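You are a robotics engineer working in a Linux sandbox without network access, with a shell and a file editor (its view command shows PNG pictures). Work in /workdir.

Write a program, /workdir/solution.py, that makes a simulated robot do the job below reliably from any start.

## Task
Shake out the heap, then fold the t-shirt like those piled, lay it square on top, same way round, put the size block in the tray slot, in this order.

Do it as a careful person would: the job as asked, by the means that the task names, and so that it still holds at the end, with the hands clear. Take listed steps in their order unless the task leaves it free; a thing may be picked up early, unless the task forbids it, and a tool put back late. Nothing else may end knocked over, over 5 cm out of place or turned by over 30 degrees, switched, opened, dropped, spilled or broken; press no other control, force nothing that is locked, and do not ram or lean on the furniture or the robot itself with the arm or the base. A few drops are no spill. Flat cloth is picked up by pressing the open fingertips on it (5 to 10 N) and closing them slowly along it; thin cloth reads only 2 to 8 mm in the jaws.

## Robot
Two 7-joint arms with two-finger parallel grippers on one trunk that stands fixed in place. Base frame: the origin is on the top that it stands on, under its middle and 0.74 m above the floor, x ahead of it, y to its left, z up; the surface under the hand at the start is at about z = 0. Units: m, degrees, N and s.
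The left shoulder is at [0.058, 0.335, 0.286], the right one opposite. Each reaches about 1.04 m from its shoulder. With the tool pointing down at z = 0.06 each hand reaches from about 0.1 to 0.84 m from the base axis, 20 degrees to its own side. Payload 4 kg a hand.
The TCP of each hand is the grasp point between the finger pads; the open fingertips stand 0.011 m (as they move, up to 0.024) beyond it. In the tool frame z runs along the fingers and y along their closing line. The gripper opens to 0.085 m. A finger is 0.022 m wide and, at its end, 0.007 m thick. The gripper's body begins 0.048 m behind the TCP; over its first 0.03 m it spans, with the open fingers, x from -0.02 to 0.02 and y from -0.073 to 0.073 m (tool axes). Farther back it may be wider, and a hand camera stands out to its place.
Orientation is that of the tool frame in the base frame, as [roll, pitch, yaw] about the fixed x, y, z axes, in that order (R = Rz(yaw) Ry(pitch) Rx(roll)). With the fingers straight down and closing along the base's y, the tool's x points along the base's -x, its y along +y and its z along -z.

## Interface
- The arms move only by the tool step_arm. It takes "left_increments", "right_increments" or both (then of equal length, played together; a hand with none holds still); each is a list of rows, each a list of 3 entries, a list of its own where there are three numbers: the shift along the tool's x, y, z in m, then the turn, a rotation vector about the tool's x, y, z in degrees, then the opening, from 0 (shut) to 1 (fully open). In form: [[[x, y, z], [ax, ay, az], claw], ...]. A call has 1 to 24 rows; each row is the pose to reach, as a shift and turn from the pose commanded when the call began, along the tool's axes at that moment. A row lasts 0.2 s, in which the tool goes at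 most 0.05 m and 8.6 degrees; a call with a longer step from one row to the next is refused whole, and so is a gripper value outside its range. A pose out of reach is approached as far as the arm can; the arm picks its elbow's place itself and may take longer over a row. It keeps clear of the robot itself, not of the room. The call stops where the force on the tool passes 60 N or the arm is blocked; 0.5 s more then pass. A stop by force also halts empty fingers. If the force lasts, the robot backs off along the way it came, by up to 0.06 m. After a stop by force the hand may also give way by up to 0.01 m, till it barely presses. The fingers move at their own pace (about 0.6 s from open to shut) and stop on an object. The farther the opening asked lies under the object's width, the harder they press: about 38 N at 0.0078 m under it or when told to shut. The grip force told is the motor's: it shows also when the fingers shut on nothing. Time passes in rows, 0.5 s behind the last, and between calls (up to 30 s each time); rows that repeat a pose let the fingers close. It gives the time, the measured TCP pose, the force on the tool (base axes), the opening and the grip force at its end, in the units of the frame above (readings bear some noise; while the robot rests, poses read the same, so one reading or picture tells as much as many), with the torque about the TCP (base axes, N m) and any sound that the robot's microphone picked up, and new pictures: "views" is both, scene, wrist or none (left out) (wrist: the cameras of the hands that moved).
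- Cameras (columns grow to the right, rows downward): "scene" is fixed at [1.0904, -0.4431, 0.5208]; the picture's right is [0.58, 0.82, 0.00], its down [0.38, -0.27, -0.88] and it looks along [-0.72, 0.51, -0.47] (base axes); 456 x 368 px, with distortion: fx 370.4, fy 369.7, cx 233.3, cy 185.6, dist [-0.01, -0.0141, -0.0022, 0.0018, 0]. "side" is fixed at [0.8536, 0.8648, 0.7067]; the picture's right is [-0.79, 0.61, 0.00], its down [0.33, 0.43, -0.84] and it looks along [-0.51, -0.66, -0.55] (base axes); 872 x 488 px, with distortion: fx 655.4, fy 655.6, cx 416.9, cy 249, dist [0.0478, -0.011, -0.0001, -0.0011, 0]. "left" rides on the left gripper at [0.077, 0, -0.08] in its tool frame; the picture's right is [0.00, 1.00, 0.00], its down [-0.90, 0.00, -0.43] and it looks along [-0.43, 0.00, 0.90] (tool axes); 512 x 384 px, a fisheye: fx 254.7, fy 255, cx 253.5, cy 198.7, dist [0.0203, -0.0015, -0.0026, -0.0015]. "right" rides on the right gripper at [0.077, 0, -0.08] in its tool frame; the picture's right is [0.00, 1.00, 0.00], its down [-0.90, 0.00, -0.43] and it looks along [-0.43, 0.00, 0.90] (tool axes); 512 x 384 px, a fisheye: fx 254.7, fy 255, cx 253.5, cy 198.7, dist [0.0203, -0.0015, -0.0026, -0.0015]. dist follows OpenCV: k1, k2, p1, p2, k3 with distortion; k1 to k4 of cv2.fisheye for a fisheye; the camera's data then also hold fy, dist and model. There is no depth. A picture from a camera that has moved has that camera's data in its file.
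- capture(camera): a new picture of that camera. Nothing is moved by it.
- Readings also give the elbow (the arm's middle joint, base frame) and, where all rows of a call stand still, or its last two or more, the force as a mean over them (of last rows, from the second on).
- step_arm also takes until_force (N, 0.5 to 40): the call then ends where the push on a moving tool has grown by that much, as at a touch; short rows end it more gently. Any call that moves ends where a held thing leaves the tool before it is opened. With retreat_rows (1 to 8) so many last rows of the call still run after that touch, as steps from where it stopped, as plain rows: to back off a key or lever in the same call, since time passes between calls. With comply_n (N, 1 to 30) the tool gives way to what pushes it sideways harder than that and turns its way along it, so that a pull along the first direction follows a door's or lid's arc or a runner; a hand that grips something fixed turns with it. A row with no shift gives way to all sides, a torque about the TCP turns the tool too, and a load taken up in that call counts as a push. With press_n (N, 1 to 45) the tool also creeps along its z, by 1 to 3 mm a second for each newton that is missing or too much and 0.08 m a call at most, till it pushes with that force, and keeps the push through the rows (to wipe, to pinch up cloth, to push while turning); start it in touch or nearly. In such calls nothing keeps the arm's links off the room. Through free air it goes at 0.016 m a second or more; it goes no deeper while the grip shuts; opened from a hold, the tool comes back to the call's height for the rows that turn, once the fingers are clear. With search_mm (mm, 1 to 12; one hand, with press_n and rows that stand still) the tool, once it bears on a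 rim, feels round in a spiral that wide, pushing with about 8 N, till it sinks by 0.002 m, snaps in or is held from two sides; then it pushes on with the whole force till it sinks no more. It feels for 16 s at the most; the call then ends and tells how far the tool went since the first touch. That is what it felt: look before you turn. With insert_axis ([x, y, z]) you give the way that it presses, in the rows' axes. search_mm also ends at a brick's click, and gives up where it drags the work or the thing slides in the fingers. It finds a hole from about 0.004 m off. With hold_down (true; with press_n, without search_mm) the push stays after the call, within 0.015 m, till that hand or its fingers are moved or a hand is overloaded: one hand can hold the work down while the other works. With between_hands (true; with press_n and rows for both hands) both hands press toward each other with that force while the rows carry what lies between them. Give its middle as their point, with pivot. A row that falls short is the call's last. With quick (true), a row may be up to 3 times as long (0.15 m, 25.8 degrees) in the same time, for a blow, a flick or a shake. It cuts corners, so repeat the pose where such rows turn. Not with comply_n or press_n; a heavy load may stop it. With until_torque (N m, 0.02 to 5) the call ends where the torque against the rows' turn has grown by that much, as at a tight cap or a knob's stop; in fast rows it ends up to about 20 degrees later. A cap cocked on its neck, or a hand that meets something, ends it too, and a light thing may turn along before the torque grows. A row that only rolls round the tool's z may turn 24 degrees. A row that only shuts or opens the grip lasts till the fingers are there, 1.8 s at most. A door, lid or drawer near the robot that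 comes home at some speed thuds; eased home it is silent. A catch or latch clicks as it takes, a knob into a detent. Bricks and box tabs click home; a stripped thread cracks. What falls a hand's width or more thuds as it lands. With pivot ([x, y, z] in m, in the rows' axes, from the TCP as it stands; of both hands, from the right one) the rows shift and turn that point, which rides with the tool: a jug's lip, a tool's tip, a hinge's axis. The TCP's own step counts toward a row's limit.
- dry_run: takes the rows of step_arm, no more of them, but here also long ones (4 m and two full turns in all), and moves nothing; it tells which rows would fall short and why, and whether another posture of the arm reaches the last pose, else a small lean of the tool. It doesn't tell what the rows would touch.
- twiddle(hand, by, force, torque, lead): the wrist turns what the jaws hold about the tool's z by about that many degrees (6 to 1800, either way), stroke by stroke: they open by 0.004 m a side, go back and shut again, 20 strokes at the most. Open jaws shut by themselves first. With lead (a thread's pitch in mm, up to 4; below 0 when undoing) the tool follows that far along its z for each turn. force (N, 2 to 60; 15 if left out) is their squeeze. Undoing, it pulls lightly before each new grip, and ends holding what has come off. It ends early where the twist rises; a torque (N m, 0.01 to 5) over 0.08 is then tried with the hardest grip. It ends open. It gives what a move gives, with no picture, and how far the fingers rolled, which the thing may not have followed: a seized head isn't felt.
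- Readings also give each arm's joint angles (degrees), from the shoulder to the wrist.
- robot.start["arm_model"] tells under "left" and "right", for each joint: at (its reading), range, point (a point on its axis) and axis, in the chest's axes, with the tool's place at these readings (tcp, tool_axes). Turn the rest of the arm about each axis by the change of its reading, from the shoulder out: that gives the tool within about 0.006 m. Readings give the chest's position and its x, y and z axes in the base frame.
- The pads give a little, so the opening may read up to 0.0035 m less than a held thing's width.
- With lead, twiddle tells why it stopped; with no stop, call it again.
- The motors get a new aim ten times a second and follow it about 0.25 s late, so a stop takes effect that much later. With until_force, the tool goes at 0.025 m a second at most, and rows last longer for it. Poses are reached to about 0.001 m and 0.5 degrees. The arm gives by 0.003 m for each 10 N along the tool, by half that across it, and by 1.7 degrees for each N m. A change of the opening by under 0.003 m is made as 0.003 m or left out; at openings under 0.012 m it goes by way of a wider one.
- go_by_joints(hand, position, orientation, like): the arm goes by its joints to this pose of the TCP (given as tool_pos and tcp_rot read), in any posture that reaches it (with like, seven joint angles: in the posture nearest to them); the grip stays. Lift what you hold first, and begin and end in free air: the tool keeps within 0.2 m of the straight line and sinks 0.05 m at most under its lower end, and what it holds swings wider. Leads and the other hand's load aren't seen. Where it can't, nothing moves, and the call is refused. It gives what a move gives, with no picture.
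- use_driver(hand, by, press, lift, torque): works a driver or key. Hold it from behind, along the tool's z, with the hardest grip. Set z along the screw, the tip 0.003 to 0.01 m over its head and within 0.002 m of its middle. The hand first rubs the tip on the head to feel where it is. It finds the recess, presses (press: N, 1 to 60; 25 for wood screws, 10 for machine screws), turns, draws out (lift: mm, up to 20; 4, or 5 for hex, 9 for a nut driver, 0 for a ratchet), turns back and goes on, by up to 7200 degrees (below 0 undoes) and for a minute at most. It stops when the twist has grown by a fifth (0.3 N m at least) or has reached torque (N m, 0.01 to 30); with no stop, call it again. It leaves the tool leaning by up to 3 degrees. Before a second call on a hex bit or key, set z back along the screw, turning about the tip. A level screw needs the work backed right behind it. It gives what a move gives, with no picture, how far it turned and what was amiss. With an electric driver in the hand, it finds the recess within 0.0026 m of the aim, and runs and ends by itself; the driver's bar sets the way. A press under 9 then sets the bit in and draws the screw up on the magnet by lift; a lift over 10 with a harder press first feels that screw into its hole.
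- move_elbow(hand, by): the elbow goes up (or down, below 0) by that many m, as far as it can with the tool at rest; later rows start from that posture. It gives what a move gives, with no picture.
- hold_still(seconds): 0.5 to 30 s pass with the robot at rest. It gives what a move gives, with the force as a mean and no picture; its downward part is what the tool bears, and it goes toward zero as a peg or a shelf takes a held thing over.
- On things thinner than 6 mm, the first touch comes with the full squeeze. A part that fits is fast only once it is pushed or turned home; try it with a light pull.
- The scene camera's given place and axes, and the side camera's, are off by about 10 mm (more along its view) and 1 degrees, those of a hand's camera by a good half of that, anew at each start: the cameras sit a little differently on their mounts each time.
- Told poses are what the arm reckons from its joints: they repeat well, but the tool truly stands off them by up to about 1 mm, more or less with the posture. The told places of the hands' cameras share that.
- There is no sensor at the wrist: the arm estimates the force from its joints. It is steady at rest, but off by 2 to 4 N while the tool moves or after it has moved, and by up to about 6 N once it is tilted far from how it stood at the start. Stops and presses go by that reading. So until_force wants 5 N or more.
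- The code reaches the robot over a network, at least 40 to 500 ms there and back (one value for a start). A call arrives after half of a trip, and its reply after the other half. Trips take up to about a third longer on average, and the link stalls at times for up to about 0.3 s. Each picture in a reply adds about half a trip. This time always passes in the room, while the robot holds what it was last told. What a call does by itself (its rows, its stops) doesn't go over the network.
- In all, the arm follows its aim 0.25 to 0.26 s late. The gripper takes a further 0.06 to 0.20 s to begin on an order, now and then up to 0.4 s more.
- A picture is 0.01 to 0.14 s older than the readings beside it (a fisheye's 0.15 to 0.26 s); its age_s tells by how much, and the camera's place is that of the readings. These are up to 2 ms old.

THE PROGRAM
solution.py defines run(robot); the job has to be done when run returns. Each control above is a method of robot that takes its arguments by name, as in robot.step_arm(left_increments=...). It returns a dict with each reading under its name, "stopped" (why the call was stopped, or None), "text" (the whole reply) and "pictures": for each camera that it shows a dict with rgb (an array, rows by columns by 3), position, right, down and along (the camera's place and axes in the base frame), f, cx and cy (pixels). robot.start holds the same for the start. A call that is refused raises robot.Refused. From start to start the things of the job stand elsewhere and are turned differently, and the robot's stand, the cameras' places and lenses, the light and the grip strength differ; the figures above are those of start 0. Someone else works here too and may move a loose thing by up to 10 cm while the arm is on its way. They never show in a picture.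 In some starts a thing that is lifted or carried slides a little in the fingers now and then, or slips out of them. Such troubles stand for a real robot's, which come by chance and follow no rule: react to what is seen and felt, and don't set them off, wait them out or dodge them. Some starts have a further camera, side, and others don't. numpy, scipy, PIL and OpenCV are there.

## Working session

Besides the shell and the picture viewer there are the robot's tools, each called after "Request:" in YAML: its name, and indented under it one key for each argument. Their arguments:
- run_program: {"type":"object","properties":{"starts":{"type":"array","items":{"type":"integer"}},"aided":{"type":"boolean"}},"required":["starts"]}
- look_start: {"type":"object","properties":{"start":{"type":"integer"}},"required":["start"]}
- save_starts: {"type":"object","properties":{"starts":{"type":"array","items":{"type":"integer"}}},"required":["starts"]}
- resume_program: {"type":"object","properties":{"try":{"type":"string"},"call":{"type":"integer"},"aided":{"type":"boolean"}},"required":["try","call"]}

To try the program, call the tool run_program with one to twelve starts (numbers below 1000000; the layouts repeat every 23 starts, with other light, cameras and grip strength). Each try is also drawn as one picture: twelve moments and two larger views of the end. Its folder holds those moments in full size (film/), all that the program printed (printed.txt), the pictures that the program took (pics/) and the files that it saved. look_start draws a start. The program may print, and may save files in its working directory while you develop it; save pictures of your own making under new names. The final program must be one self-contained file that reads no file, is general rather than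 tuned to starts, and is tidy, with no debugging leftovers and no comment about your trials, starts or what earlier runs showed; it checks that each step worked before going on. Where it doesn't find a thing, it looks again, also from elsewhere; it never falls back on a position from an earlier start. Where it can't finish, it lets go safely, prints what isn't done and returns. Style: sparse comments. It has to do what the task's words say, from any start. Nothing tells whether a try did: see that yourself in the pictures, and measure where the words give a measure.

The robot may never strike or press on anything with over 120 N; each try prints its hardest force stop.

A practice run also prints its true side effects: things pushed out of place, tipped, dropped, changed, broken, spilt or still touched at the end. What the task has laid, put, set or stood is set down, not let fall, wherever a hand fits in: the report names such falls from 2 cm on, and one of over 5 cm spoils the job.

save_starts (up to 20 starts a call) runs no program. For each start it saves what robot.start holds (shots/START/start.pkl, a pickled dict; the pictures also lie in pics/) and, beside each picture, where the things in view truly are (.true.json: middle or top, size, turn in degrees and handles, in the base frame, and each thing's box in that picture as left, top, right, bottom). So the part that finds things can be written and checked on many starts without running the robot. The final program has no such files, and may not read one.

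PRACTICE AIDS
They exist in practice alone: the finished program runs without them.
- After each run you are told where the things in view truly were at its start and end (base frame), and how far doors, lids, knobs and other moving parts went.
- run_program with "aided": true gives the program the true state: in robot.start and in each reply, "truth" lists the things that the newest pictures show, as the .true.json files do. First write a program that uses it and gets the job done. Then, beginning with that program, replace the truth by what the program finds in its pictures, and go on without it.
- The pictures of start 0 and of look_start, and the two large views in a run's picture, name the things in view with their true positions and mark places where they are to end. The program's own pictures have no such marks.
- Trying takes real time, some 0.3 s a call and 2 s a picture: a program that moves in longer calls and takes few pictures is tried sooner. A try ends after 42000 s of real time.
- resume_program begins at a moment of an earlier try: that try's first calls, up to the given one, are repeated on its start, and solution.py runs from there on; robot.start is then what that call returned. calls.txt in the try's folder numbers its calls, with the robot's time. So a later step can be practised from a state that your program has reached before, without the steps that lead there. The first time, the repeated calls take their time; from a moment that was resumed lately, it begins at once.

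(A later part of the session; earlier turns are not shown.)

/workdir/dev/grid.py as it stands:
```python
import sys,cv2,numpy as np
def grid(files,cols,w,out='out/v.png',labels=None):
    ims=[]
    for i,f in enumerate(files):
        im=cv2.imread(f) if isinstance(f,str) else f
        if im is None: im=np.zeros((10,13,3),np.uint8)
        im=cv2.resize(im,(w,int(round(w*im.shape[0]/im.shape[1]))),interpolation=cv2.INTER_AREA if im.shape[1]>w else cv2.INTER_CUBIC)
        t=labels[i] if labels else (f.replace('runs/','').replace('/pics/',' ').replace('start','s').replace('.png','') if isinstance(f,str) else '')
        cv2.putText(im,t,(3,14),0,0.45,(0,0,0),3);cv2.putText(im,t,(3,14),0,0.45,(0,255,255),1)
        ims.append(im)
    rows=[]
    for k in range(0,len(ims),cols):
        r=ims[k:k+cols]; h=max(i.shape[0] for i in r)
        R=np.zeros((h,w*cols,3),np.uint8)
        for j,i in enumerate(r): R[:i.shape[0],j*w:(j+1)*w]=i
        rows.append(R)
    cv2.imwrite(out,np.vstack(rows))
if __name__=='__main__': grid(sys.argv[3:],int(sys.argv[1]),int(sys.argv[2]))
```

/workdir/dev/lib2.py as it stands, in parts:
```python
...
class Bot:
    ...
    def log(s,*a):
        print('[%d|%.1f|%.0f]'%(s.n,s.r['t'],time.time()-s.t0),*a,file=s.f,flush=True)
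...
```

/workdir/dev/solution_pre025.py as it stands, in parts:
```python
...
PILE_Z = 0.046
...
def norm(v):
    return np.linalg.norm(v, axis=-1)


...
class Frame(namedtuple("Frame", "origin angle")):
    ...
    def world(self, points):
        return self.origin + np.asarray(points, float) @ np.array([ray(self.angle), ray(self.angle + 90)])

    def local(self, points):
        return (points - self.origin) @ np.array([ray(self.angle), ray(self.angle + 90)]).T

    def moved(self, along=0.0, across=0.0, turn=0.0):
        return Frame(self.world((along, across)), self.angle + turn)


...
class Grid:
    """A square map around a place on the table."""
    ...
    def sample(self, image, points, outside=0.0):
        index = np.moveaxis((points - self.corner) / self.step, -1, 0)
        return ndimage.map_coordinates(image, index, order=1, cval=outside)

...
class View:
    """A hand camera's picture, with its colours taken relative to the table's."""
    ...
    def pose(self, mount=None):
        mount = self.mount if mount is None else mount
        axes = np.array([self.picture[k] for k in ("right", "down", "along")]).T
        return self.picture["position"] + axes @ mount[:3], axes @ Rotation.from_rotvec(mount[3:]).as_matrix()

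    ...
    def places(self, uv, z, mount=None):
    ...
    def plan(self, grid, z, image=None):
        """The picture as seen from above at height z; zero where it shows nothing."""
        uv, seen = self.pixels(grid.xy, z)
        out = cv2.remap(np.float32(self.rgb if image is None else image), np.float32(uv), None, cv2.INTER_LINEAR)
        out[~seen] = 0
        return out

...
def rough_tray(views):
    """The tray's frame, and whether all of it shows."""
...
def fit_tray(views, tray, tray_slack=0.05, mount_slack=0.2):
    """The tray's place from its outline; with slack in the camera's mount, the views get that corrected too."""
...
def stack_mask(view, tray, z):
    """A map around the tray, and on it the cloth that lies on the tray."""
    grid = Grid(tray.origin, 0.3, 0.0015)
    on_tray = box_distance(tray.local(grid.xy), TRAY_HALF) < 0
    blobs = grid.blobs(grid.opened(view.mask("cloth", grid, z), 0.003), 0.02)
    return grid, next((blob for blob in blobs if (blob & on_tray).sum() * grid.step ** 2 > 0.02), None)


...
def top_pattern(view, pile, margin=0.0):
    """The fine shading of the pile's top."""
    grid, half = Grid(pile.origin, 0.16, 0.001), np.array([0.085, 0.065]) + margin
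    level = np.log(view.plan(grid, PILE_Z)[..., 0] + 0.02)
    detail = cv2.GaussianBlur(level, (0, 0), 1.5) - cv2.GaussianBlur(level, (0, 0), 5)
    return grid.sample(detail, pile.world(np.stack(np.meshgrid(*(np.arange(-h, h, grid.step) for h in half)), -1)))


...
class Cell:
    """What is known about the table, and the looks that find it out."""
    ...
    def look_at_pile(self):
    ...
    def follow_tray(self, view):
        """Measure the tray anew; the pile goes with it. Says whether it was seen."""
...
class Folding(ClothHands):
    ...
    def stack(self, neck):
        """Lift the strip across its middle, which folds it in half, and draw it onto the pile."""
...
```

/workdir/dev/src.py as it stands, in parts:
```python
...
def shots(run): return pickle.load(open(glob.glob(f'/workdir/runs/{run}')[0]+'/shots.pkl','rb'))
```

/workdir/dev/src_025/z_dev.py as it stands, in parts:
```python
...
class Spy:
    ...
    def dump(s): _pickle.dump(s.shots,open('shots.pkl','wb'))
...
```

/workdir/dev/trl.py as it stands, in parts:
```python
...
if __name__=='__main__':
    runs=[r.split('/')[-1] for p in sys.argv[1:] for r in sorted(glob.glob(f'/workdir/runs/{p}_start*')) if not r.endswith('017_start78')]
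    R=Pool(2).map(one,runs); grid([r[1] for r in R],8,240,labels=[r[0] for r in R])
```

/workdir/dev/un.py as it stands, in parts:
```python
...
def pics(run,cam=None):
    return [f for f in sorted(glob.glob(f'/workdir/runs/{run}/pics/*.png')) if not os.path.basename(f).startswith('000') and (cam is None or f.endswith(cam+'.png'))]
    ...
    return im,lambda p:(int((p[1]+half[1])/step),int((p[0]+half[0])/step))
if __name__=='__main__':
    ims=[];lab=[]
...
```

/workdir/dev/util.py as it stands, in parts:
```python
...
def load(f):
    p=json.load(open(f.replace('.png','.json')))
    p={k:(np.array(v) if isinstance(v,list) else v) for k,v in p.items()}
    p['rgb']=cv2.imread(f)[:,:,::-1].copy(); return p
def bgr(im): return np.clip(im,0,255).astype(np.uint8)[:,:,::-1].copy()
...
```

View /workdir/runs/025_start16/film.png

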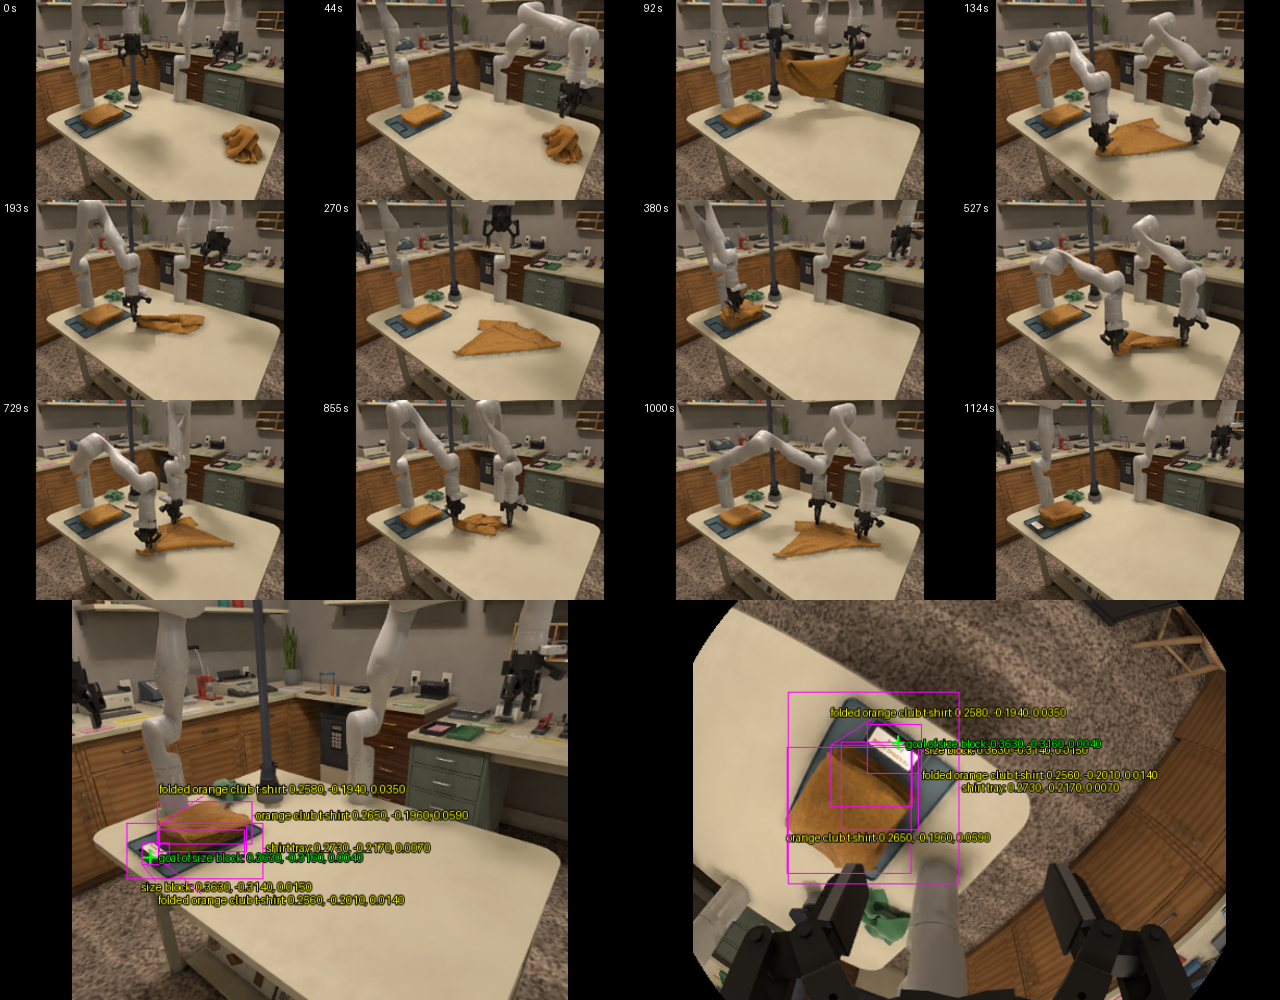

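```bash
cd /workdir && cat dev/src.py dev/util.py | head -80; grep -n "stack\|take_strip" runs/025_start16/log.txt | cut -c1-200 | head -60
```

```text
from util import *
import lib2 as S
exec(''.join(open(f).read() for f in sorted(glob.glob('/workdir/src/[a-i]_*.py'))))
np.set_printoptions(precision=3,suppress=True,linewidth=200)
def shots(run): return pickle.load(open(glob.glob(f'/workdir/runs/{run}')[0]+'/shots.pkl','rb'))
import sys,json,pickle,glob,numpy as np,cv2
sys.path[:0]=['/workdir','/workdir/dev']
from grid import grid
def load(f):
    p=json.load(open(f.replace('.png','.json')))
    p={k:(np.array(v) if isinstance(v,list) else v) for k,v in p.items()}
    p['rgb']=cv2.imread(f)[:,:,::-1].copy(); return p
def bgr(im): return np.clip(im,0,255).astype(np.uint8)[:,:,::-1].copy()
def outline(im,m,col=(255,0,0)):
    cs,_=cv2.findContours(m.astype(np.uint8),cv2.RETR_LIST,cv2.CHAIN_APPROX_NONE); cv2.drawContours(im,cs,-1,col,1); return im
308:[129|351.2|10117]  carry<stack (8)   
311:[130|355.2|10243]  carry<stack (13)   
314:[131|359.8|10463]  carry<stack (16)   
317:[132|362.4|10536]  release<stack (5)   
320:[133|366.4|10547]  look<look_at_stack (10) {'quick': True}  
323:[134|366.4|10548] capture right look<look_at_stack #27
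330:[138|380.9|11152]  take_off<stack_shirt (3)   
965:[396|1068.4|25468]  carry<stack (8)   
968:[397|1071.7|25573]  carry<stack (13)   
971:[398|1076.6|25735]  carry<stack (17)   
974:[399|1078.6|25782]  release<stack (5)   
977:[400|1082.5|25796]  look<look_at_stack (10) {'quick': True}  
980:[401|1082.5|25798] capture right look<look_at_stack #70
```

```bash
cd /workdir && timeout 500 python dev/un.py 025 9 15 16 19 22 1 5 21 7 12
```

```text
9 True overhang [ 3. -0.  6.  5.] size [227. 185.] pile [219. 180.] fill 0.897 collar 0.0258
15 True overhang [3. 2. 8. 8.] size [231. 189.] pile [219. 179.] fill 0.903 collar 0.0222
16 False overhang [ 5. 18. 10. 10.] size [232. 208.] pile [217. 180.] fill 0.828 collar 0.0158
19 True overhang [ 2. 11.  5.  3.] size [226. 195.] pile [219. 180.] fill 0.879 collar 0.0145
22 True overhang [1. 1. 7. 2.] size [228. 181.] pile [220. 178.] fill 0.912 collar 0.0252
1 True overhang [-2.  3.  8. 10.] size [227. 191.] pile [221. 179.] fill 0.872 collar 0.0263
5 True overhang [-1. 15.  8. -1.] size [227. 191.] pile [220. 177.] fill 0.881 collar 0.0252
21 True overhang [ 0.  1. 11. 11.] size [233. 190.] pile [223. 179.] fill 0.869 collar 0.0237
7 True overhang [ 3. 11.  2.  4.] size [225. 193.] pile [220. 178.] fill 0.894 collar 0.022
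12 True overhang [ 4.  9.  7. -4.] size [230. 184.] pile [219. 179.] fill 0.923 collar 0.0216
```

View /workdir/out/v.png

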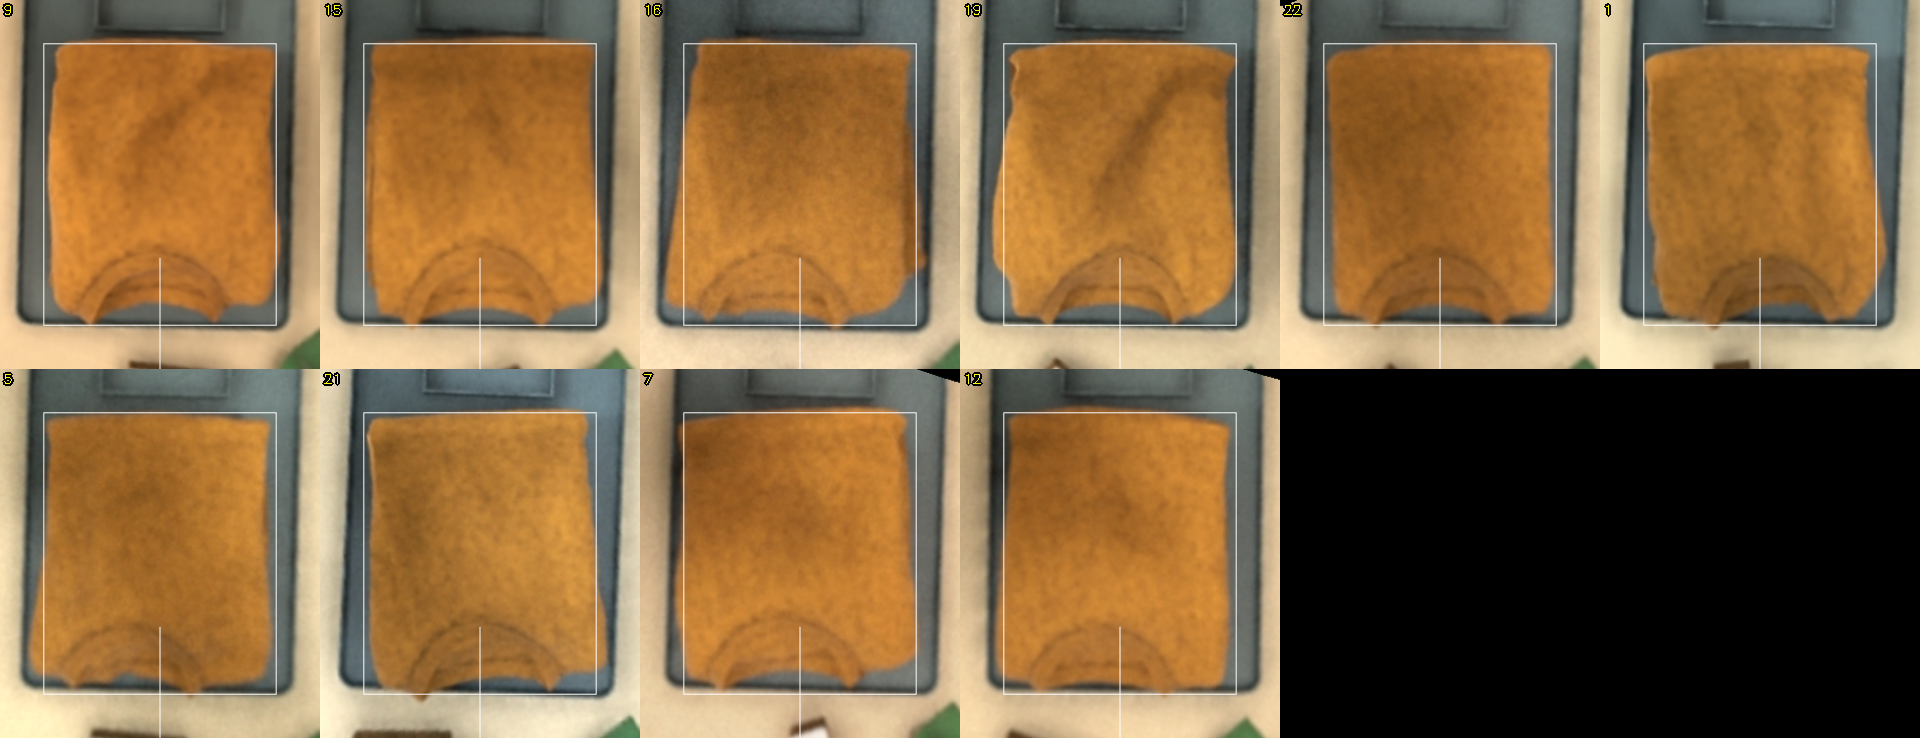

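```bash
cd /workdir && sed -n 285,332p runs/025_start16/log.txt | cut -c1-220; echo; sed -n 945,982p runs/025_start16/log.txt | cut -c1-220
```

```text
[120|325.8|9364]  carry<fold_sides (19)   
       l [0.687, 0.165, 0.02, -148.2, -0.126, 0.393, 0.0] F [0.5, -0.6, 0.1] w 0.0032 j [15, 61, -1, 55, 1, 64, -47]
       r [0.367, -0.022, 0.019, -148.6, 0.085, 0.052, 0.0] F [1.2, 1.7, 0.9] w 0.0046 j [22, 44, -35, 107, 38, 40, -48]
[121|328.1|9460]  release<fold_sides (6)   
       l [0.696, 0.147, 0.135, -148.2, -0.02, 0.223, 0.0] F [-0.7, -1.9, 0.1] w 0.0473 j [16, 57, 0, 42, 0, 81, -48]
       r [0.377, -0.038, 0.136, -148.7, 0.256, 0.156, 0.0] F [0.7, 0.5, 0.0] w 0.0465 j [13, 33, -45, 101, 28, 56, -37]
[122|331.4|9473]  look<look_at_pile (8) {'quick': True}  
       l [0.362, 0.681, 0.359, -149.8, -0.223, -0.014, 0.55] F [-0.7, -3.0, -0.5] w 0.0851 j [-44, 21, 9, 67, -3, 93, 22]
       r [0.25, -0.225, 0.316, -150.601, -0.36, 0.027, 0.55] F [-1.1, 1.2, -0.3] w 0.0847 j [-23, -16, -36, 110, -9, 83, 19]
[123|331.4|9475] capture right look<look_at_pile #25
[124|334.7|9487]  look<see (7) {'quick': True}  
       l [0.505, 0.129, 0.378, -204.5, 0.273, -0.124, 1.0] F [-1.0, -2.7, -0.3] w 0.0851 j [13, 26, -22, 57, 9, 98, -6]
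       r [0.359, -0.419, 0.361, -189.9, -0.017, -0.099, 1.0] F [-0.1, 0.1, 0.0] w 0.0847 j [-36, 0, -19, 92, 0, 88, 7]
[125|334.7|9489] capture left look<see #26
[126|338.7|9502]  pinch<take (10) {'quick': True}  
       l [0.457, 0.187, 0.045, -59.1, 4.725, -7.894, 1.0] F [1.0, -1.4, -0.3] w 0.0549 j [40, 35, 35, 118, -49, 36, -90]
       r [0.528, 0.075, 0.044, -59.514, -3.786, 6.823, 1.0] F [0.9, 1.5, -0.8] w 0.0556 j [17, 62, -46, 65, 36, 64, 61]
[127|340.2|9532]  pinch<take (1)   
       l [0.46, 0.185, 0.009, -59.1, 4.725, -7.894, 0.65] F [0.2, -0.9, 0.0] w 0.0549 j [37, 40, 31, 119, -56, 32, -83]
       r [0.521, 0.081, 0.009, -58.873, -4.321, 6.386, 0.65] F [0.8, 1.3, -0.2] w 0.0556 j [19, 65, -45, 66, 37, 62, 61]
[128|348.2|10032]  pinch<take (9) {'press_n': 9}  
       l [0.462, 0.183, 0.005, -58.916, 4.632, -8.067, 0.65] F [-0.7, -3.1, 8.6] w 0.0077 j [36, 40, 30, 119, -57, 31, -83]
       r [0.522, 0.085, 0.005, -58.62, -3.755, 6.729, 0.65] F [-0.4, 2.4, 9.4] w 0.0073 j [19, 65, -44, 66, 37, 60, 61]
[129|351.2|10117]  carry<stack (8)   
       l [0.458, 0.185, 0.271, -58.903, 11.718, -18.508, 0.0] F [1.0, -1.6, -0.1] w 0.0073 j [42, 6, 39, 108, -26, 56, -111]
       r [0.523, 0.082, 0.267, -58.983, -11.877, 18.647, 0.0] F [-0.4, 1.7, -0.5] w 0.0066 j [13, 54, -58, 45, 23, 90, 70]
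[130|355.2|10243]  carry<stack (13)   
       l [0.196, -0.045, 0.276, -137.482, -15.978, -15.423, 0.0] F [0.2, -1.9, -0.2] w 0.0066 j [62, 10, 12, 102, -26, 69, -83]
       r [0.11, -0.127, 0.276, -137.342, 17.988, 7.109, 0.0] F [-0.5, 1.3, 0.3] w 0.0063 j [1, -48, -40, 124, -24, 76, 10]
[131|359.8|10463]  carry<stack (16)   
       l [0.355, -0.21, 0.071, -137.565, -15.64, -15.201, 0.0] F [0.1, -2.0, -1.4] w 0.0066 j [56, 52, 13, 71, -36, 62, -72]
       r [0.268, -0.293, 0.071, -137.606, -5.145, 16.449, 0.0] F [-0.9, 1.2, -1.0] w 0.0063 j [-34, 21, -26, 140, -13, 29, 64]
[132|362.4|10536]  release<stack (5)   
       l [0.368, -0.225, 0.133, -137.623, -15.848, -14.975, 0.0] F [0.3, -3.0, -1.2] w 0.0508 j [56, 50, 14, 61, -34, 72, -78]
       r [0.282, -0.307, 0.135, -137.606, -5.145, 16.449, 0.0] F [-0.4, 0.3, -1.0] w 0.0514 j [-39, 11, -26, 132, -14, 48, 65]
[133|366.4|10547]  look<look_at_stack (10) {'quick': True}  
       l [0.36, 0.68, 0.361, -149.9, -0.137, 0.036, 0.6] F [-1.4, -2.9, -0.1] w 0.0851 j [-21, 24, 47, 68, -17, 95, 34]
       r [0.234, -0.207, 0.316, -144.6, 0.105, 0.197, 0.6] F [-0.2, 0.2, 1.0] w 0.0851 j [-33, -22, -43, 111, -15, 85, 29]
[134|366.4|10548] capture right look<look_at_stack #27
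[135|368.9|10562]  pinch<take (3) {'quick': True}  
       r [0.275, -0.216, 0.095, -136.7, 0.141, -0.004, 1.0] F [0.9, 1.0, 1.8] w 0.0553 j [-12, 18, -48, 137, 24, 34, -12]
[136|369.7|10577]  pinch<take (1)   
       r [0.274, -0.216, 0.06, -136.1, 0.141, -0.003, 0.65] F [-0.5, -0.6, 1.0] w 0.0553 j [-3, 23, -39, 140, 34, 26, -21]
[137|379.7|11100]  pinch<take (9) {'press_n': 7}  
       r [0.275, -0.215, 0.052, -136.1, -0.0, 0.0, 0.65] F [0.0, 1.9, 6.9] w 0.0073 j [0, 24, -36, 140, 36, 24, -23]
[138|380.9|11152]  take_off<stack_shirt (3)   
       r [0.275, -0.216, 0.148, -136.1, 0.139, -0.144, 0.0] F [0.3, 1.3, 1.3] w 0.0066 j [-25, 8, -57, 131, 10, 45, 5]
[139|383.0|11225]  release<put_down (5)   

[388|1046.6|25016]  release<fold_sides (6)   
       l [0.687, 0.162, 0.135, -150.3, -0.099, 0.174, 0.0] F [-0.3, -3.9, -0.7] w 0.0473 j [13, 54, -5, 47, 4, 79, -47]
       r [0.365, -0.024, 0.136, -148.4, 0.033, 0.138, 0.0] F [-0.2, 2.0, 0.6] w 0.0469 j [17, 32, -41, 101, 25, 56, -37]
[389|1049.1|25022]  look<look_at_pile (7) {'quick': True}  
       l [0.358, 0.68, 0.358, -149.8, 0.064, -0.31, 0.55] F [0.5, -3.6, -1.3] w 0.0851 j [-48, 20, 2, 68, -1, 92, 20]
       r [0.25, -0.224, 0.316, -150.9, -0.262, -0.146, 0.55] F [0.9, 0.8, -0.2] w 0.0851 j [-14, -15, -31, 110, -7, 83, 14]
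[390|1049.1|25023] capture right look<look_at_pile #68
[391|1052.3|25030]  look<see (7) {'quick': True}  
       l [0.498, 0.144, 0.376, -203.1, -0.105, 0.262, 1.0] F [0.4, -1.8, 0.5] w 0.0851 j [8, 25, -28, 60, 12, 98, -8]
       r [0.36, -0.42, 0.36, -189.9, 0.377, -0.167, 1.0] F [-1.7, 1.0, 0.7] w 0.0851 j [-28, 0, -11, 92, 0, 87, 7]
[392|1052.3|25032] capture left look<see #69
[393|1056.3|25041]  pinch<take (10) {'quick': True}  
       l [0.447, 0.198, 0.044, -58.471, 6.057, -9.306, 1.0] F [-1.0, -1.9, 0.1] w 0.0556 j [34, 33, 30, 122, -51, 31, -86]
       r [0.512, 0.092, 0.046, -58.194, -3.616, 5.641, 1.0] F [-1.0, 1.6, -0.3] w 0.0556 j [22, 60, -40, 65, 31, 64, 63]
[394|1057.1|25048]  pinch<take (1)   
       l [0.449, 0.194, 0.01, -58.009, 5.638, -9.212, 0.65] F [0.4, -1.9, -0.3] w 0.0556 j [31, 37, 25, 122, -58, 27, -80]
       r [0.511, 0.095, 0.01, -58.194, -3.616, 5.641, 0.65] F [0.4, 0.5, 0.5] w 0.0556 j [23, 63, -39, 66, 32, 60, 62]
[395|1065.5|25365]  pinch<take (9) {'press_n': 9}  
       l [0.451, 0.192, 0.006, -58.01, 5.797, -9.467, 0.65] F [-1.0, -2.4, 9.8] w 0.0084 j [30, 38, 24, 122, -59, 26, -79]
       r [0.512, 0.098, 0.005, -58.323, -3.127, 5.826, 0.65] F [-1.6, 1.5, 10.4] w 0.0073 j [23, 64, -38, 66, 32, 59, 62]
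[396|1068.4|25468]  carry<stack (8)   
       l [0.449, 0.195, 0.271, -58.041, 11.939, -18.6, 0.0] F [0.9, -1.8, -0.4] w 0.0066 j [36, 4, 34, 110, -25, 56, -112]
       r [0.513, 0.095, 0.268, -58.686, -12.328, 18.253, 0.0] F [-0.6, 0.6, -0.6] w 0.0073 j [16, 53, -51, 44, 17, 89, 72]
[397|1071.7|25573]  carry<stack (13)   
       l [0.202, -0.05, 0.275, -137.461, -16.155, -15.082, 0.0] F [-0.1, -2.8, -1.9] w 0.0066 j [57, 11, 7, 100, -25, 69, -84]
       r [0.118, -0.131, 0.274, -138.001, 17.712, 6.697, 0.0] F [-0.3, -0.1, -0.5] w 0.0066 j [4, -44, -40, 125, -22, 73, 6]
[398|1076.6|25735]  carry<stack (17)   
       l [0.359, -0.217, 0.072, -138.745, -15.963, -15.013, 0.0] F [-0.8, -2.7, -0.7] w 0.0066 j [53, 52, 7, 69, -32, 62, -74]
       r [0.275, -0.298, 0.073, -139.098, -3.471, 16.83, 0.0] F [-1.0, 1.3, -1.2] w 0.0066 j [-36, 21, -26, 140, -15, 28, 66]
[399|1078.6|25782]  release<stack (5)   
       l [0.372, -0.231, 0.134, -138.746, -15.888, -14.947, 0.0] F [0.2, -3.0, -0.9] w 0.0508 j [53, 51, 8, 59, -30, 72, -80]
       r [0.289, -0.312, 0.135, -139.113, -3.339, 16.679, 0.0] F [-0.9, 1.0, -2.0] w 0.0508 j [-40, 11, -26, 132, -15, 47, 67]
[400|1082.5|25796]  look<look_at_stack (10) {'quick': True}  
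       l [0.361, 0.679, 0.362, -149.9, 0.087, 0.05, 0.6] F [-1.0, -3.0, -0.6] w 0.0851 j [-24, 23, 42, 68, -15, 94, 32]
       r [0.24, -0.211, 0.316, -146.3, -0.139, 0.028, 0.6] F [0.0, -0.4, -0.7] w 0.0851 j [-31, -20, -42, 110, -13, 85, 26]
[401|1082.5|25798] capture right look<look_at_stack #70
[402|1084.8|25804]  look<find (4) {'quick': True}  
       l [0.361, 0.68, 0.36, -149.9, 0.087, 0.05, 1.0] F [-0.9, -3.3, -0.7] w 0.0851 j [-24, 23, 42, 68, -15, 94, 33]
```

```bash
cd /workdir && ls runs | awk -F_ '{print $1}' | sort | uniq -c | tr '\n' ' '; echo; cat > dev/sk2.py <<'E'
from un import *
from multiprocessing import Pool
num=lambda f:int(os.path.basename(f)[:3])
def edges(local,x,w=0.012):
    a=local[np.abs(local[:,0]-x)<w,1]; return np.array([a.min(),a.max()])
def collar_at(view,neck,z):
    grid=Grid(neck.origin,0.14,0.001); level=np.log(view.plan(grid,z)[...,0]+0.02)
    line=cv2.GaussianBlur(level,(0,0),4)-cv2.GaussianBlur(level,(0,0),1.5); t=np.radians(np.linspace(-65,65,40))
    return max((np.mean(grid.sample(line,neck.world(np.c_[b+0.06*(1-np.cos(t)),s+0.06*np.sin(t)]))),s,b) for b in np.arange(-0.075,-0.035,0.001) for s in np.arange(-0.035,0.036,0.001))
def one(run):
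  try:
    F=pics(run); R=pics(run,'right')
    views=[View(load(f)) for f in R[2:5]]
    tray=fit_tray(views,rough_tray(views[:1])[0],mount_slack=1); mount=views[0].mount
    c=types.SimpleNamespace(tray=tray,arms=None); c.look=lambda *a:View(load(R[5]),mount); v=Cell.look_at_pile(c); top=top_pattern(v,c.pile)
    base=collar_at(v,c.pile.moved(c.pile_size[0]/2-0.012),PILE_Z)[1]
    out=[]; covered=False
    for f in R[6:]:
        p=load(f); v=View(p,mount)
        if abs(p['position'][2]-load(R[5])['position'][2])>0.01 or norm(p['position'][:2]-load(R[5])['position'][:2])>0.1: continue
        if not Cell.follow_tray(c,v): continue
        like=cv2.matchTemplate(top_pattern(v,c.pile,0.008),top,cv2.TM_CCOEFF_NORMED).max()
        if like<0.55 and not covered:
            g,m=stack_mask(v,c.tray,PILE_Z+0.012); loc=c.pile.local(g.xy[m])
            e=np.array([edges(loc,x) for x in (-0.085,0,0.075)]); s=collar_at(v,c.pile.moved(loc[:,0].max()-0.014),PILE_Z+0.012)
            out.append((run,num(f),c.pile,e,s,base,loc[:,0].min(),loc[:,0].max()))
        covered=like<0.55
    return out
  except Exception as e: print(run,repr(e)); return []
if __name__=='__main__':
    runs=[r.split('/')[-1] for p in sys.argv[1:] for r in sorted(glob.glob(f'/workdir/runs/{p}_start*')) if not r.endswith('017_start78')]
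    A=sorted([x for r in Pool(4).map(one,runs) for x in r],key=lambda r:r[2].angle%360); pickle.dump([(a[0],a[1],tuple(a[2]),*a[3:]) for a in A],open('/workdir/out/sk2.pkl','wb'))
    for run,n,pile,e,s,base,lo,hi in A:
        print('%-12s %3d'%(run,n),'L%2d'%(int(run.split('start')[1])%23),'pile %.2f %5.2f %4.0f'%(*pile.origin,pile.angle%360),'mid',np.round(e.mean(1)*1000).astype(int),'w',np.round(np.diff(e)[:,0]*1000).astype(int),'collar %3.0f (pile %2.0f) %.3f'%(s[1]*1000,base*1000,s[0]),'x %.0f %.0f'%(lo*1000,hi*1000))
E
nproc; time timeout 550 python dev/sk2.py 012 013 017 025
```

```text
      1 003       4 004      12 005       1 006       1 007       2 008      12 009      12 010      12 011      12 012      12 013      12 014      12 015      12 016      12 017       1 018       1 019       1 020       1 021       1 022       1 023       1 024      10 025 
2
025_start16  456 L16 pile 0.26 -0.20  133 mid [-2 -3 -5] w [174 191 207] collar -22 (pile  1) 0.029 x -115 117
025_start16  169 L16 pile 0.25 -0.19  133 mid [-2 -5 -2] w [176 195 207] collar -13 (pile  1) 0.026 x -108 121
017_start85   99 L16 pile 0.25 -0.19  134 mid [3 6 7] w [184 189 192] collar   0 (pile  1) 0.026 x -112 118
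013_start62   98 L16 pile 0.25 -0.19  134 mid [3 1 5] w [181 194 192] collar  -6 (pile  1) 0.028 x -113 120
025_start15  175 L15 pile 0.25 -0.20  137 mid [0 0 3] w [177 184 188] collar   0 (pile  1) 0.031 x -114 118
012_start15  102 L15 pile 0.25 -0.20  137 mid [1 0 4] w [175 183 190] collar   3 (pile  1) 0.028 x -120 111
017_start84   98 L15 pile 0.25 -0.20  138 mid [3 3 5] w [178 190 191] collar   3 (pile  2) 0.031 x -115 118
017_start88  306 L19 pile 0.26 -0.21  140 mid [ 0 -2 -2] w [176 182 185] collar  -8 (pile  2) 0.031 x -115 116
017_start88   98 L19 pile 0.26 -0.21  140 mid [-1  5 10] w [181 188 195] collar  11 (pile  2) 0.031 x -114 120
012_start19  106 L19 pile 0.26 -0.21  141 mid [-3 -2 -2] w [189 198 196] collar -10 (pile  1) 0.020 x -114 121
025_start19  305 L19 pile 0.26 -0.21  142 mid [ 4 -5 -3] w [180 187 193] collar  -1 (pile  1) 0.024 x -112 115
012_start9   128 L 9 pile 0.25 -0.16  142 mid [0 4 3] w [170 182 184] collar  -3 (pile  1) 0.034 x -116 115
025_start9   148 L 9 pile 0.25 -0.16  142 mid [5 1 3] w [178 180 182] collar  -6 (pile  1) 0.035 x -112 115
012_start2   102 L 2 pile 0.53 -0.20  175 mid [-7  2  4] w [183 192 199] collar  10 (pile  1) 0.029 x -130 115
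017_start71  101 L 2 pile 0.53 -0.20  175 mid [4 3 3] w [176 176 177] collar  -1 (pile  1) 0.032 x -114 111
013_start56   98 L10 pile 0.53 -0.27  178 mid [-1 -4 -1] w [175 182 185] collar   0 (pile  2) 0.025 x -108 119
012_start17  101 L17 pile 0.54 -0.18  178 mid [ 1 -1 -1] w [174 176 182] collar -11 (pile  1) 0.037 x -114 118
017_start86   99 L17 pile 0.54 -0.18  178 mid [-1  2  3] w [171 175 177] collar  -3 (pile  0) 0.032 x -113 113
013_start64   98 L18 pile 0.52 -0.16  180 mid [-1  5  6] w [174 182 179] collar   5 (pile  2) 0.033 x -113 117
017_start69  100 L 0 pile 0.54 -0.20  180 mid [4 2 4] w [172 180 179] collar  -2 (pile  1) 0.034 x -113 115
013_start60  100 L14 pile 0.52 -0.28  180 mid [-1  2  3] w [171 176 182] collar  -3 (pile  2) 0.034 x -113 115
017_start82   98 L13 pile 0.52 -0.34  181 mid [ 1  6 10] w [174 183 188] collar  11 (pile  2) 0.028 x -109 119
012_start0   107 L 0 pile 0.55 -0.20  181 mid [-6  1  3] w [216 197 179] collar -12 (pile  1) 0.022 x -108 128
013_start52  100 L 6 pile 0.52 -0.41  181 mid [1 2 1] w [170 171 170] collar  -3 (pile  2) 0.029 x -113 112
013_start50  100 L 4 pile 0.52 -0.20  182 mid [1 4 3] w [181 180 187] collar  -3 (pile  2) 0.036 x -107 121
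013_start57  100 L11 pile 0.51 -0.15  182 mid [ 2 -1  1] w [179 177 182] collar -11 (pile  1) 0.028 x -113 116
013_start66  100 L20 pile 0.53 -0.15  182 mid [ 0  0 -1] w [172 173 171] collar  -8 (pile  1) 0.031 x -110 118
012_start13  100 L13 pile 0.52 -0.34  183 mid [1 0 1] w [177 169 169] collar  -9 (pile  1) 0.033 x -118 110
013_start49  101 L 3 pile 0.54 -0.20  183 mid [2 1 5] w [176 177 179] collar   0 (pile  2) 0.034 x -109 114
012_start12  103 L12 pile 0.53 -0.48  184 mid [0 0 1] w [169 168 168] collar  -8 (pile  2) 0.029 x -120 117
017_start76  225 L 7 pile 0.46 -0.46  184 mid [-2 -2 -2] w [176 175 175] collar  -7 (pile  2) 0.032 x -108 121
025_start12  233 L12 pile 0.53 -0.48  184 mid [ 1 -4 -7] w [175 179 183] collar -18 (pile  2) 0.028 x -114 117
017_start81   96 L12 pile 0.53 -0.48  184 mid [-1 -3 -3] w [173 178 178] collar -12 (pile  2) 0.035 x -114 109
025_start7   190 L 7 pile 0.46 -0.46  184 mid [-7 -4 -1] w [183 184 189] collar -14 (pile  2) 0.027 x -113 112
025_start22  174 L22 pile 0.48 -0.11  184 mid [-2  0  3] w [177 173 175] collar  -5 (pile  1) 0.033 x -111 117
012_start7   102 L 7 pile 0.46 -0.46  184 mid [-4 -1  1] w [177 183 189] collar -21 (pile  2) 0.029 x -122 103
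017_start74   98 L 5 pile 0.53 -0.14  184 mid [2 0 0] w [177 181 183] collar   0 (pile  2) 0.034 x -112 116
012_start22  102 L22 pile 0.48 -0.11  185 mid [4 3 4] w [175 179 180] collar   3 (pile  1) 0.030 x -117 109
017_start91   99 L22 pile 0.48 -0.11  185 mid [-1  0 -1] w [175 180 184] collar  -4 (pile  0) 0.031 x -107 121
025_start5   178 L 5 pile 0.53 -0.14  185 mid [-2 -3 -8] w [175 178 191] collar -26 (pile  1) 0.030 x -109 118
013_start67  100 L21 pile 0.51 -0.15  185 mid [0 0 2] w [177 171 172] collar -13 (pile  1) 0.030 x -109 117
012_start5   108 L 5 pile 0.53 -0.14  185 mid [ 7 10  8] w [207 197 191] collar  -7 (pile  1) 0.023 x -106 124
013_start54  100 L 8 pile 0.53 -0.26  186 mid [-2 -1  4] w [175 176 179] collar  -3 (pile  3) 0.031 x -114 114
025_start21  174 L21 pile 0.51 -0.15  189 mid [-3  2  6] w [175 181 189] collar   2 (pile  1) 0.030 x -112 122
013_start47  185 L 1 pile 0.52 -0.15  191 mid [1 2 2] w [165 172 175] collar  -2 (pile  1) 0.036 x -112 118
025_start1   236 L 1 pile 0.52 -0.15  192 mid [-6  2  7] w [177 185 183] collar   8 (pile  2) 0.034 x -109 119
012_start1   109 L 1 pile 0.52 -0.15  193 mid [ 0  1 -2] w [198 196 200] collar -15 (pile  1) 0.028 x -108 122
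real	0m58.276s
user	1m51.028s
sys	0m2.473s
```

```bash
cd /workdir && time timeout 550 python dev/skew.py 013 017 025 | cut -c1-200
```

```text
025_start16 L16 pile 0.26 -0.20  133 stack mid [ 0 -2 -5] w [175 191 205] | strip mid [ 4  0 -4 -1] w [180 169 163 168] neck  -5   3 at 0.30 0.04  212
013_start62 L16 pile 0.25 -0.19  134 stack mid [1 0 5] w [181 194 191] | strip mid [2 0 0 5] w [178 182 176 173] neck   2   1 at 0.32 0.02  210
017_start85 L16 pile 0.25 -0.19  134 stack mid [3 6 7] w [184 189 191] | strip mid [1 0 1 3] w [178 178 175 172] neck   4   1 at 0.32 0.02  211
025_start15 L15 pile 0.25 -0.20  137 stack mid [1 0 3] w [177 184 188] | strip mid [ 3  0 -2  1] w [175 172 167 166] neck   3   0 at 0.32 0.01  210
017_start84 L15 pile 0.25 -0.20  138 stack mid [3 3 5] w [178 190 191] | strip mid [2 0 0 2] w [177 174 169 166] neck   3   2 at 0.32 -0.01  211
017_start88 L19 pile 0.26 -0.21  140 stack mid [ 1 -1 -1] w [175 182 185] | strip mid [ 3  0 -2  0] w [176 172 165 165] neck   3   0 at 0.31 0.02  211
025_start19 L19 pile 0.26 -0.21  141 stack mid [ 1 -6 -4] w [180 187 191] | strip mid [1 0 0 6] w [180 181 176 171] neck   3   4 at 0.30 0.02  210
017_start88 L19 pile 0.26 -0.21  141 stack mid [ 3  6 10] w [181 187 194] | strip mid [ 3  0 -1  3] w [168 171 168 171] neck   1   1 at 0.31 0.03  210
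025_start9 L 9 pile 0.25 -0.16  142 stack mid [3 1 2] w [177 180 180] | strip mid [4 0 0 6] w [172 169 168 169] neck   3   4 at 0.32 0.05  211
017_start71 L 2 pile 0.53 -0.20  175 stack mid [4 3 3] w [176 176 177] | strip mid [1 0 0 7] w [178 170 170 170] neck   2   1 at 0.27 0.02  210
017_start86 L17 pile 0.54 -0.18  178 stack mid [0 2 3] w [171 175 177] | strip mid [ 2  0  5 11] w [177 169 169 163] neck   3   1 at 0.27 0.02  211
013_start56 L10 pile 0.53 -0.27  179 stack mid [ 1 -3  0] w [175 182 185] | strip mid [2 0 0 5] w [179 170 168 168] neck   4   4 at 0.27 -0.05  211
017_start69 L 0 pile 0.54 -0.20  180 stack mid [5 2 4] w [173 180 179] | strip mid [3 0 0 7] w [175 171 166 169] neck   3   4 at 0.27 0.01  210
013_start64 L18 pile 0.52 -0.16  181 stack mid [2 5 6] w [176 180 179] | strip mid [3 0 0 5] w [171 173 171 168] neck   3   1 at 0.26 0.06  210
013_start60 L14 pile 0.52 -0.28  181 stack mid [2 2 3] w [171 176 181] | strip mid [1 0 1 5] w [175 170 168 167] neck   2   0 at 0.28 -0.05  210
017_start82 L13 pile 0.52 -0.34  181 stack mid [ 2  7 10] w [174 183 186] | strip mid [2 0 1 5] w [181 170 167 171] neck   3   2 at 0.28 -0.11  210
013_start52 L 6 pile 0.53 -0.41  181 stack mid [0 1 0] w [170 171 170] | strip mid [4 0 1 9] w [174 171 165 167] neck   6   4 at 0.28 -0.11  211
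013_start57 L11 pile 0.51 -0.15  182 stack mid [ 2 -1  1] w [179 177 182] | strip mid [3 0 0 4] w [174 174 174 171] neck  -3  -1 at 0.25 0.05  211
013_start50 L 4 pile 0.52 -0.20  182 stack mid [1 4 2] w [181 180 185] | strip mid [3 0 1 3] w [186 174 168 171] neck   5   1 at 0.27 0.02  212
013_start66 L20 pile 0.53 -0.15  182 stack mid [0 1 0] w [172 173 170] | strip mid [-2  0  2  5] w [176 172 166 165] neck   0   4 at 0.24 0.06  209
025_start12 L12 pile 0.53 -0.48  183 stack mid [-2 -5 -7] w [174 179 182] | strip mid [ 4  0 -1  1] w [186 175 172 173] neck   3   2 at 0.28 -0.12  211
013_start49 L 3 pile 0.54 -0.20  183 stack mid [4 1 5] w [175 177 178] | strip mid [3 0 1 5] w [178 175 171 173] neck   2   2 at 0.28 0.09  210
017_start76 L 7 pile 0.45 -0.46  183 stack mid [-2 -2 -1] w [176 175 175] | strip mid [3 0 0 3] w [176 170 170 174] neck   6   3 at 0.24 -0.11  209
017_start81 L12 pile 0.53 -0.48  184 stack mid [-2 -4 -3] w [173 178 177] | strip mid [1 0 1 6] w [177 172 166 170] neck   4   2 at 0.28 -0.12  211
025_start22 L22 pile 0.48 -0.11  184 stack mid [-1  0  3] w [177 173 175] | strip mid [0 0 0 4] w [184 175 171 173] neck   3   2 at 0.24 0.11  210
025_start7 L 7 pile 0.46 -0.46  184 stack mid [-7 -4 -1] w [183 183 187] | strip mid [ 4  0  0 -1] w [182 180 172 172] neck  -2   0 at 0.24 -0.12  211
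017_start91 L22 pile 0.48 -0.11  184 stack mid [-2  0 -1] w [175 181 183] | strip mid [-1  0  0  2] w [178 172 167 165] neck   5   5 at 0.23 0.11  211
017_start74 L 5 pile 0.53 -0.14  185 stack mid [3 1 0] w [177 181 183] | strip mid [3 0 0 3] w [178 178 174 178] neck   6   1 at 0.24 0.05  210
025_start5 L 5 pile 0.53 -0.14  185 stack mid [-2 -3 -8] w [175 178 191] | strip mid [ 1  0 -1  2] w [180 173 170 174] neck  -4   1 at 0.24 0.05  211
013_start67 L21 pile 0.51 -0.15  185 stack mid [0 0 2] w [177 171 172] | strip mid [3 0 3 8] w [174 173 168 165] neck   1   0 at 0.28 0.08  211
013_start54 L 8 pile 0.53 -0.26  186 stack mid [-1  0  4] w [175 176 178] | strip mid [3 0 0 3] w [172 174 172 171] neck  -3   1 at 0.27 -0.05  211
025_start21 L21 pile 0.51 -0.15  189 stack mid [-3  2  6] w [174 181 188] | strip mid [-1  0  1  4] w [178 172 168 167] neck   3   4 at 0.28 0.08  210
013_start47 L 1 pile 0.52 -0.15  191 stack mid [1 2 2] w [165 172 174] | strip mid [4 0 1 2] w [170 162 163 158] neck   1   5 at 0.26 0.05  210
025_start1 L 1 pile 0.52 -0.15  193 stack mid [-3  2  5] w [177 184 181] | strip mid [-1  0  0  3] w [180 174 172 172] neck   8   2 at 0.25 0.04  209
real	0m55.689s
user	1m37.617s
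sys	0m1.731s
```

```bash
cd /workdir && cat > dev/rd.py <<'E'
from src import *
import re
ims=[];lab=[]
for k in sys.argv[2:]:
    run=f'{sys.argv[1]}_start{k}'; S_=shots(run); ev={}
    last=None
    for l in open(f'/workdir/runs/{run}/log.txt'):
        m=re.search(r'capture .* #(\d+)',l)
        if m: last=int(m.group(1))
        m=re.search(r'\] (FIT|TRAIL) (.*)',l)
        if m: w=m.group(2).split(); ev[last]=('fit %.4f'%float(w[0]) if m.group(1)=='FIT' else '%s%s %.2f'%(w[0][0],' hang'*(w[1]=='True'),float(w[2])))
    for i in sorted(ev):
        if i<int(19): continue
        v=View(S_[i]['pic']); c=v.places(np.array([[256.,150]]),0)[0]
        class G: xy=np.stack(np.meshgrid(np.arange(0.76,0.12,-0.003),c[1]+np.arange(0.36,-0.36,-0.003),indexing='ij'),-1)
        ims.append(bgr(v.plan(G,0.006,v.picture['rgb']))); lab.append(f'{k} #{i} '+ev[i])
grid(ims,8,240,labels=lab)
E
python dev/rd.py 025 16
```

```text
(no output)
```

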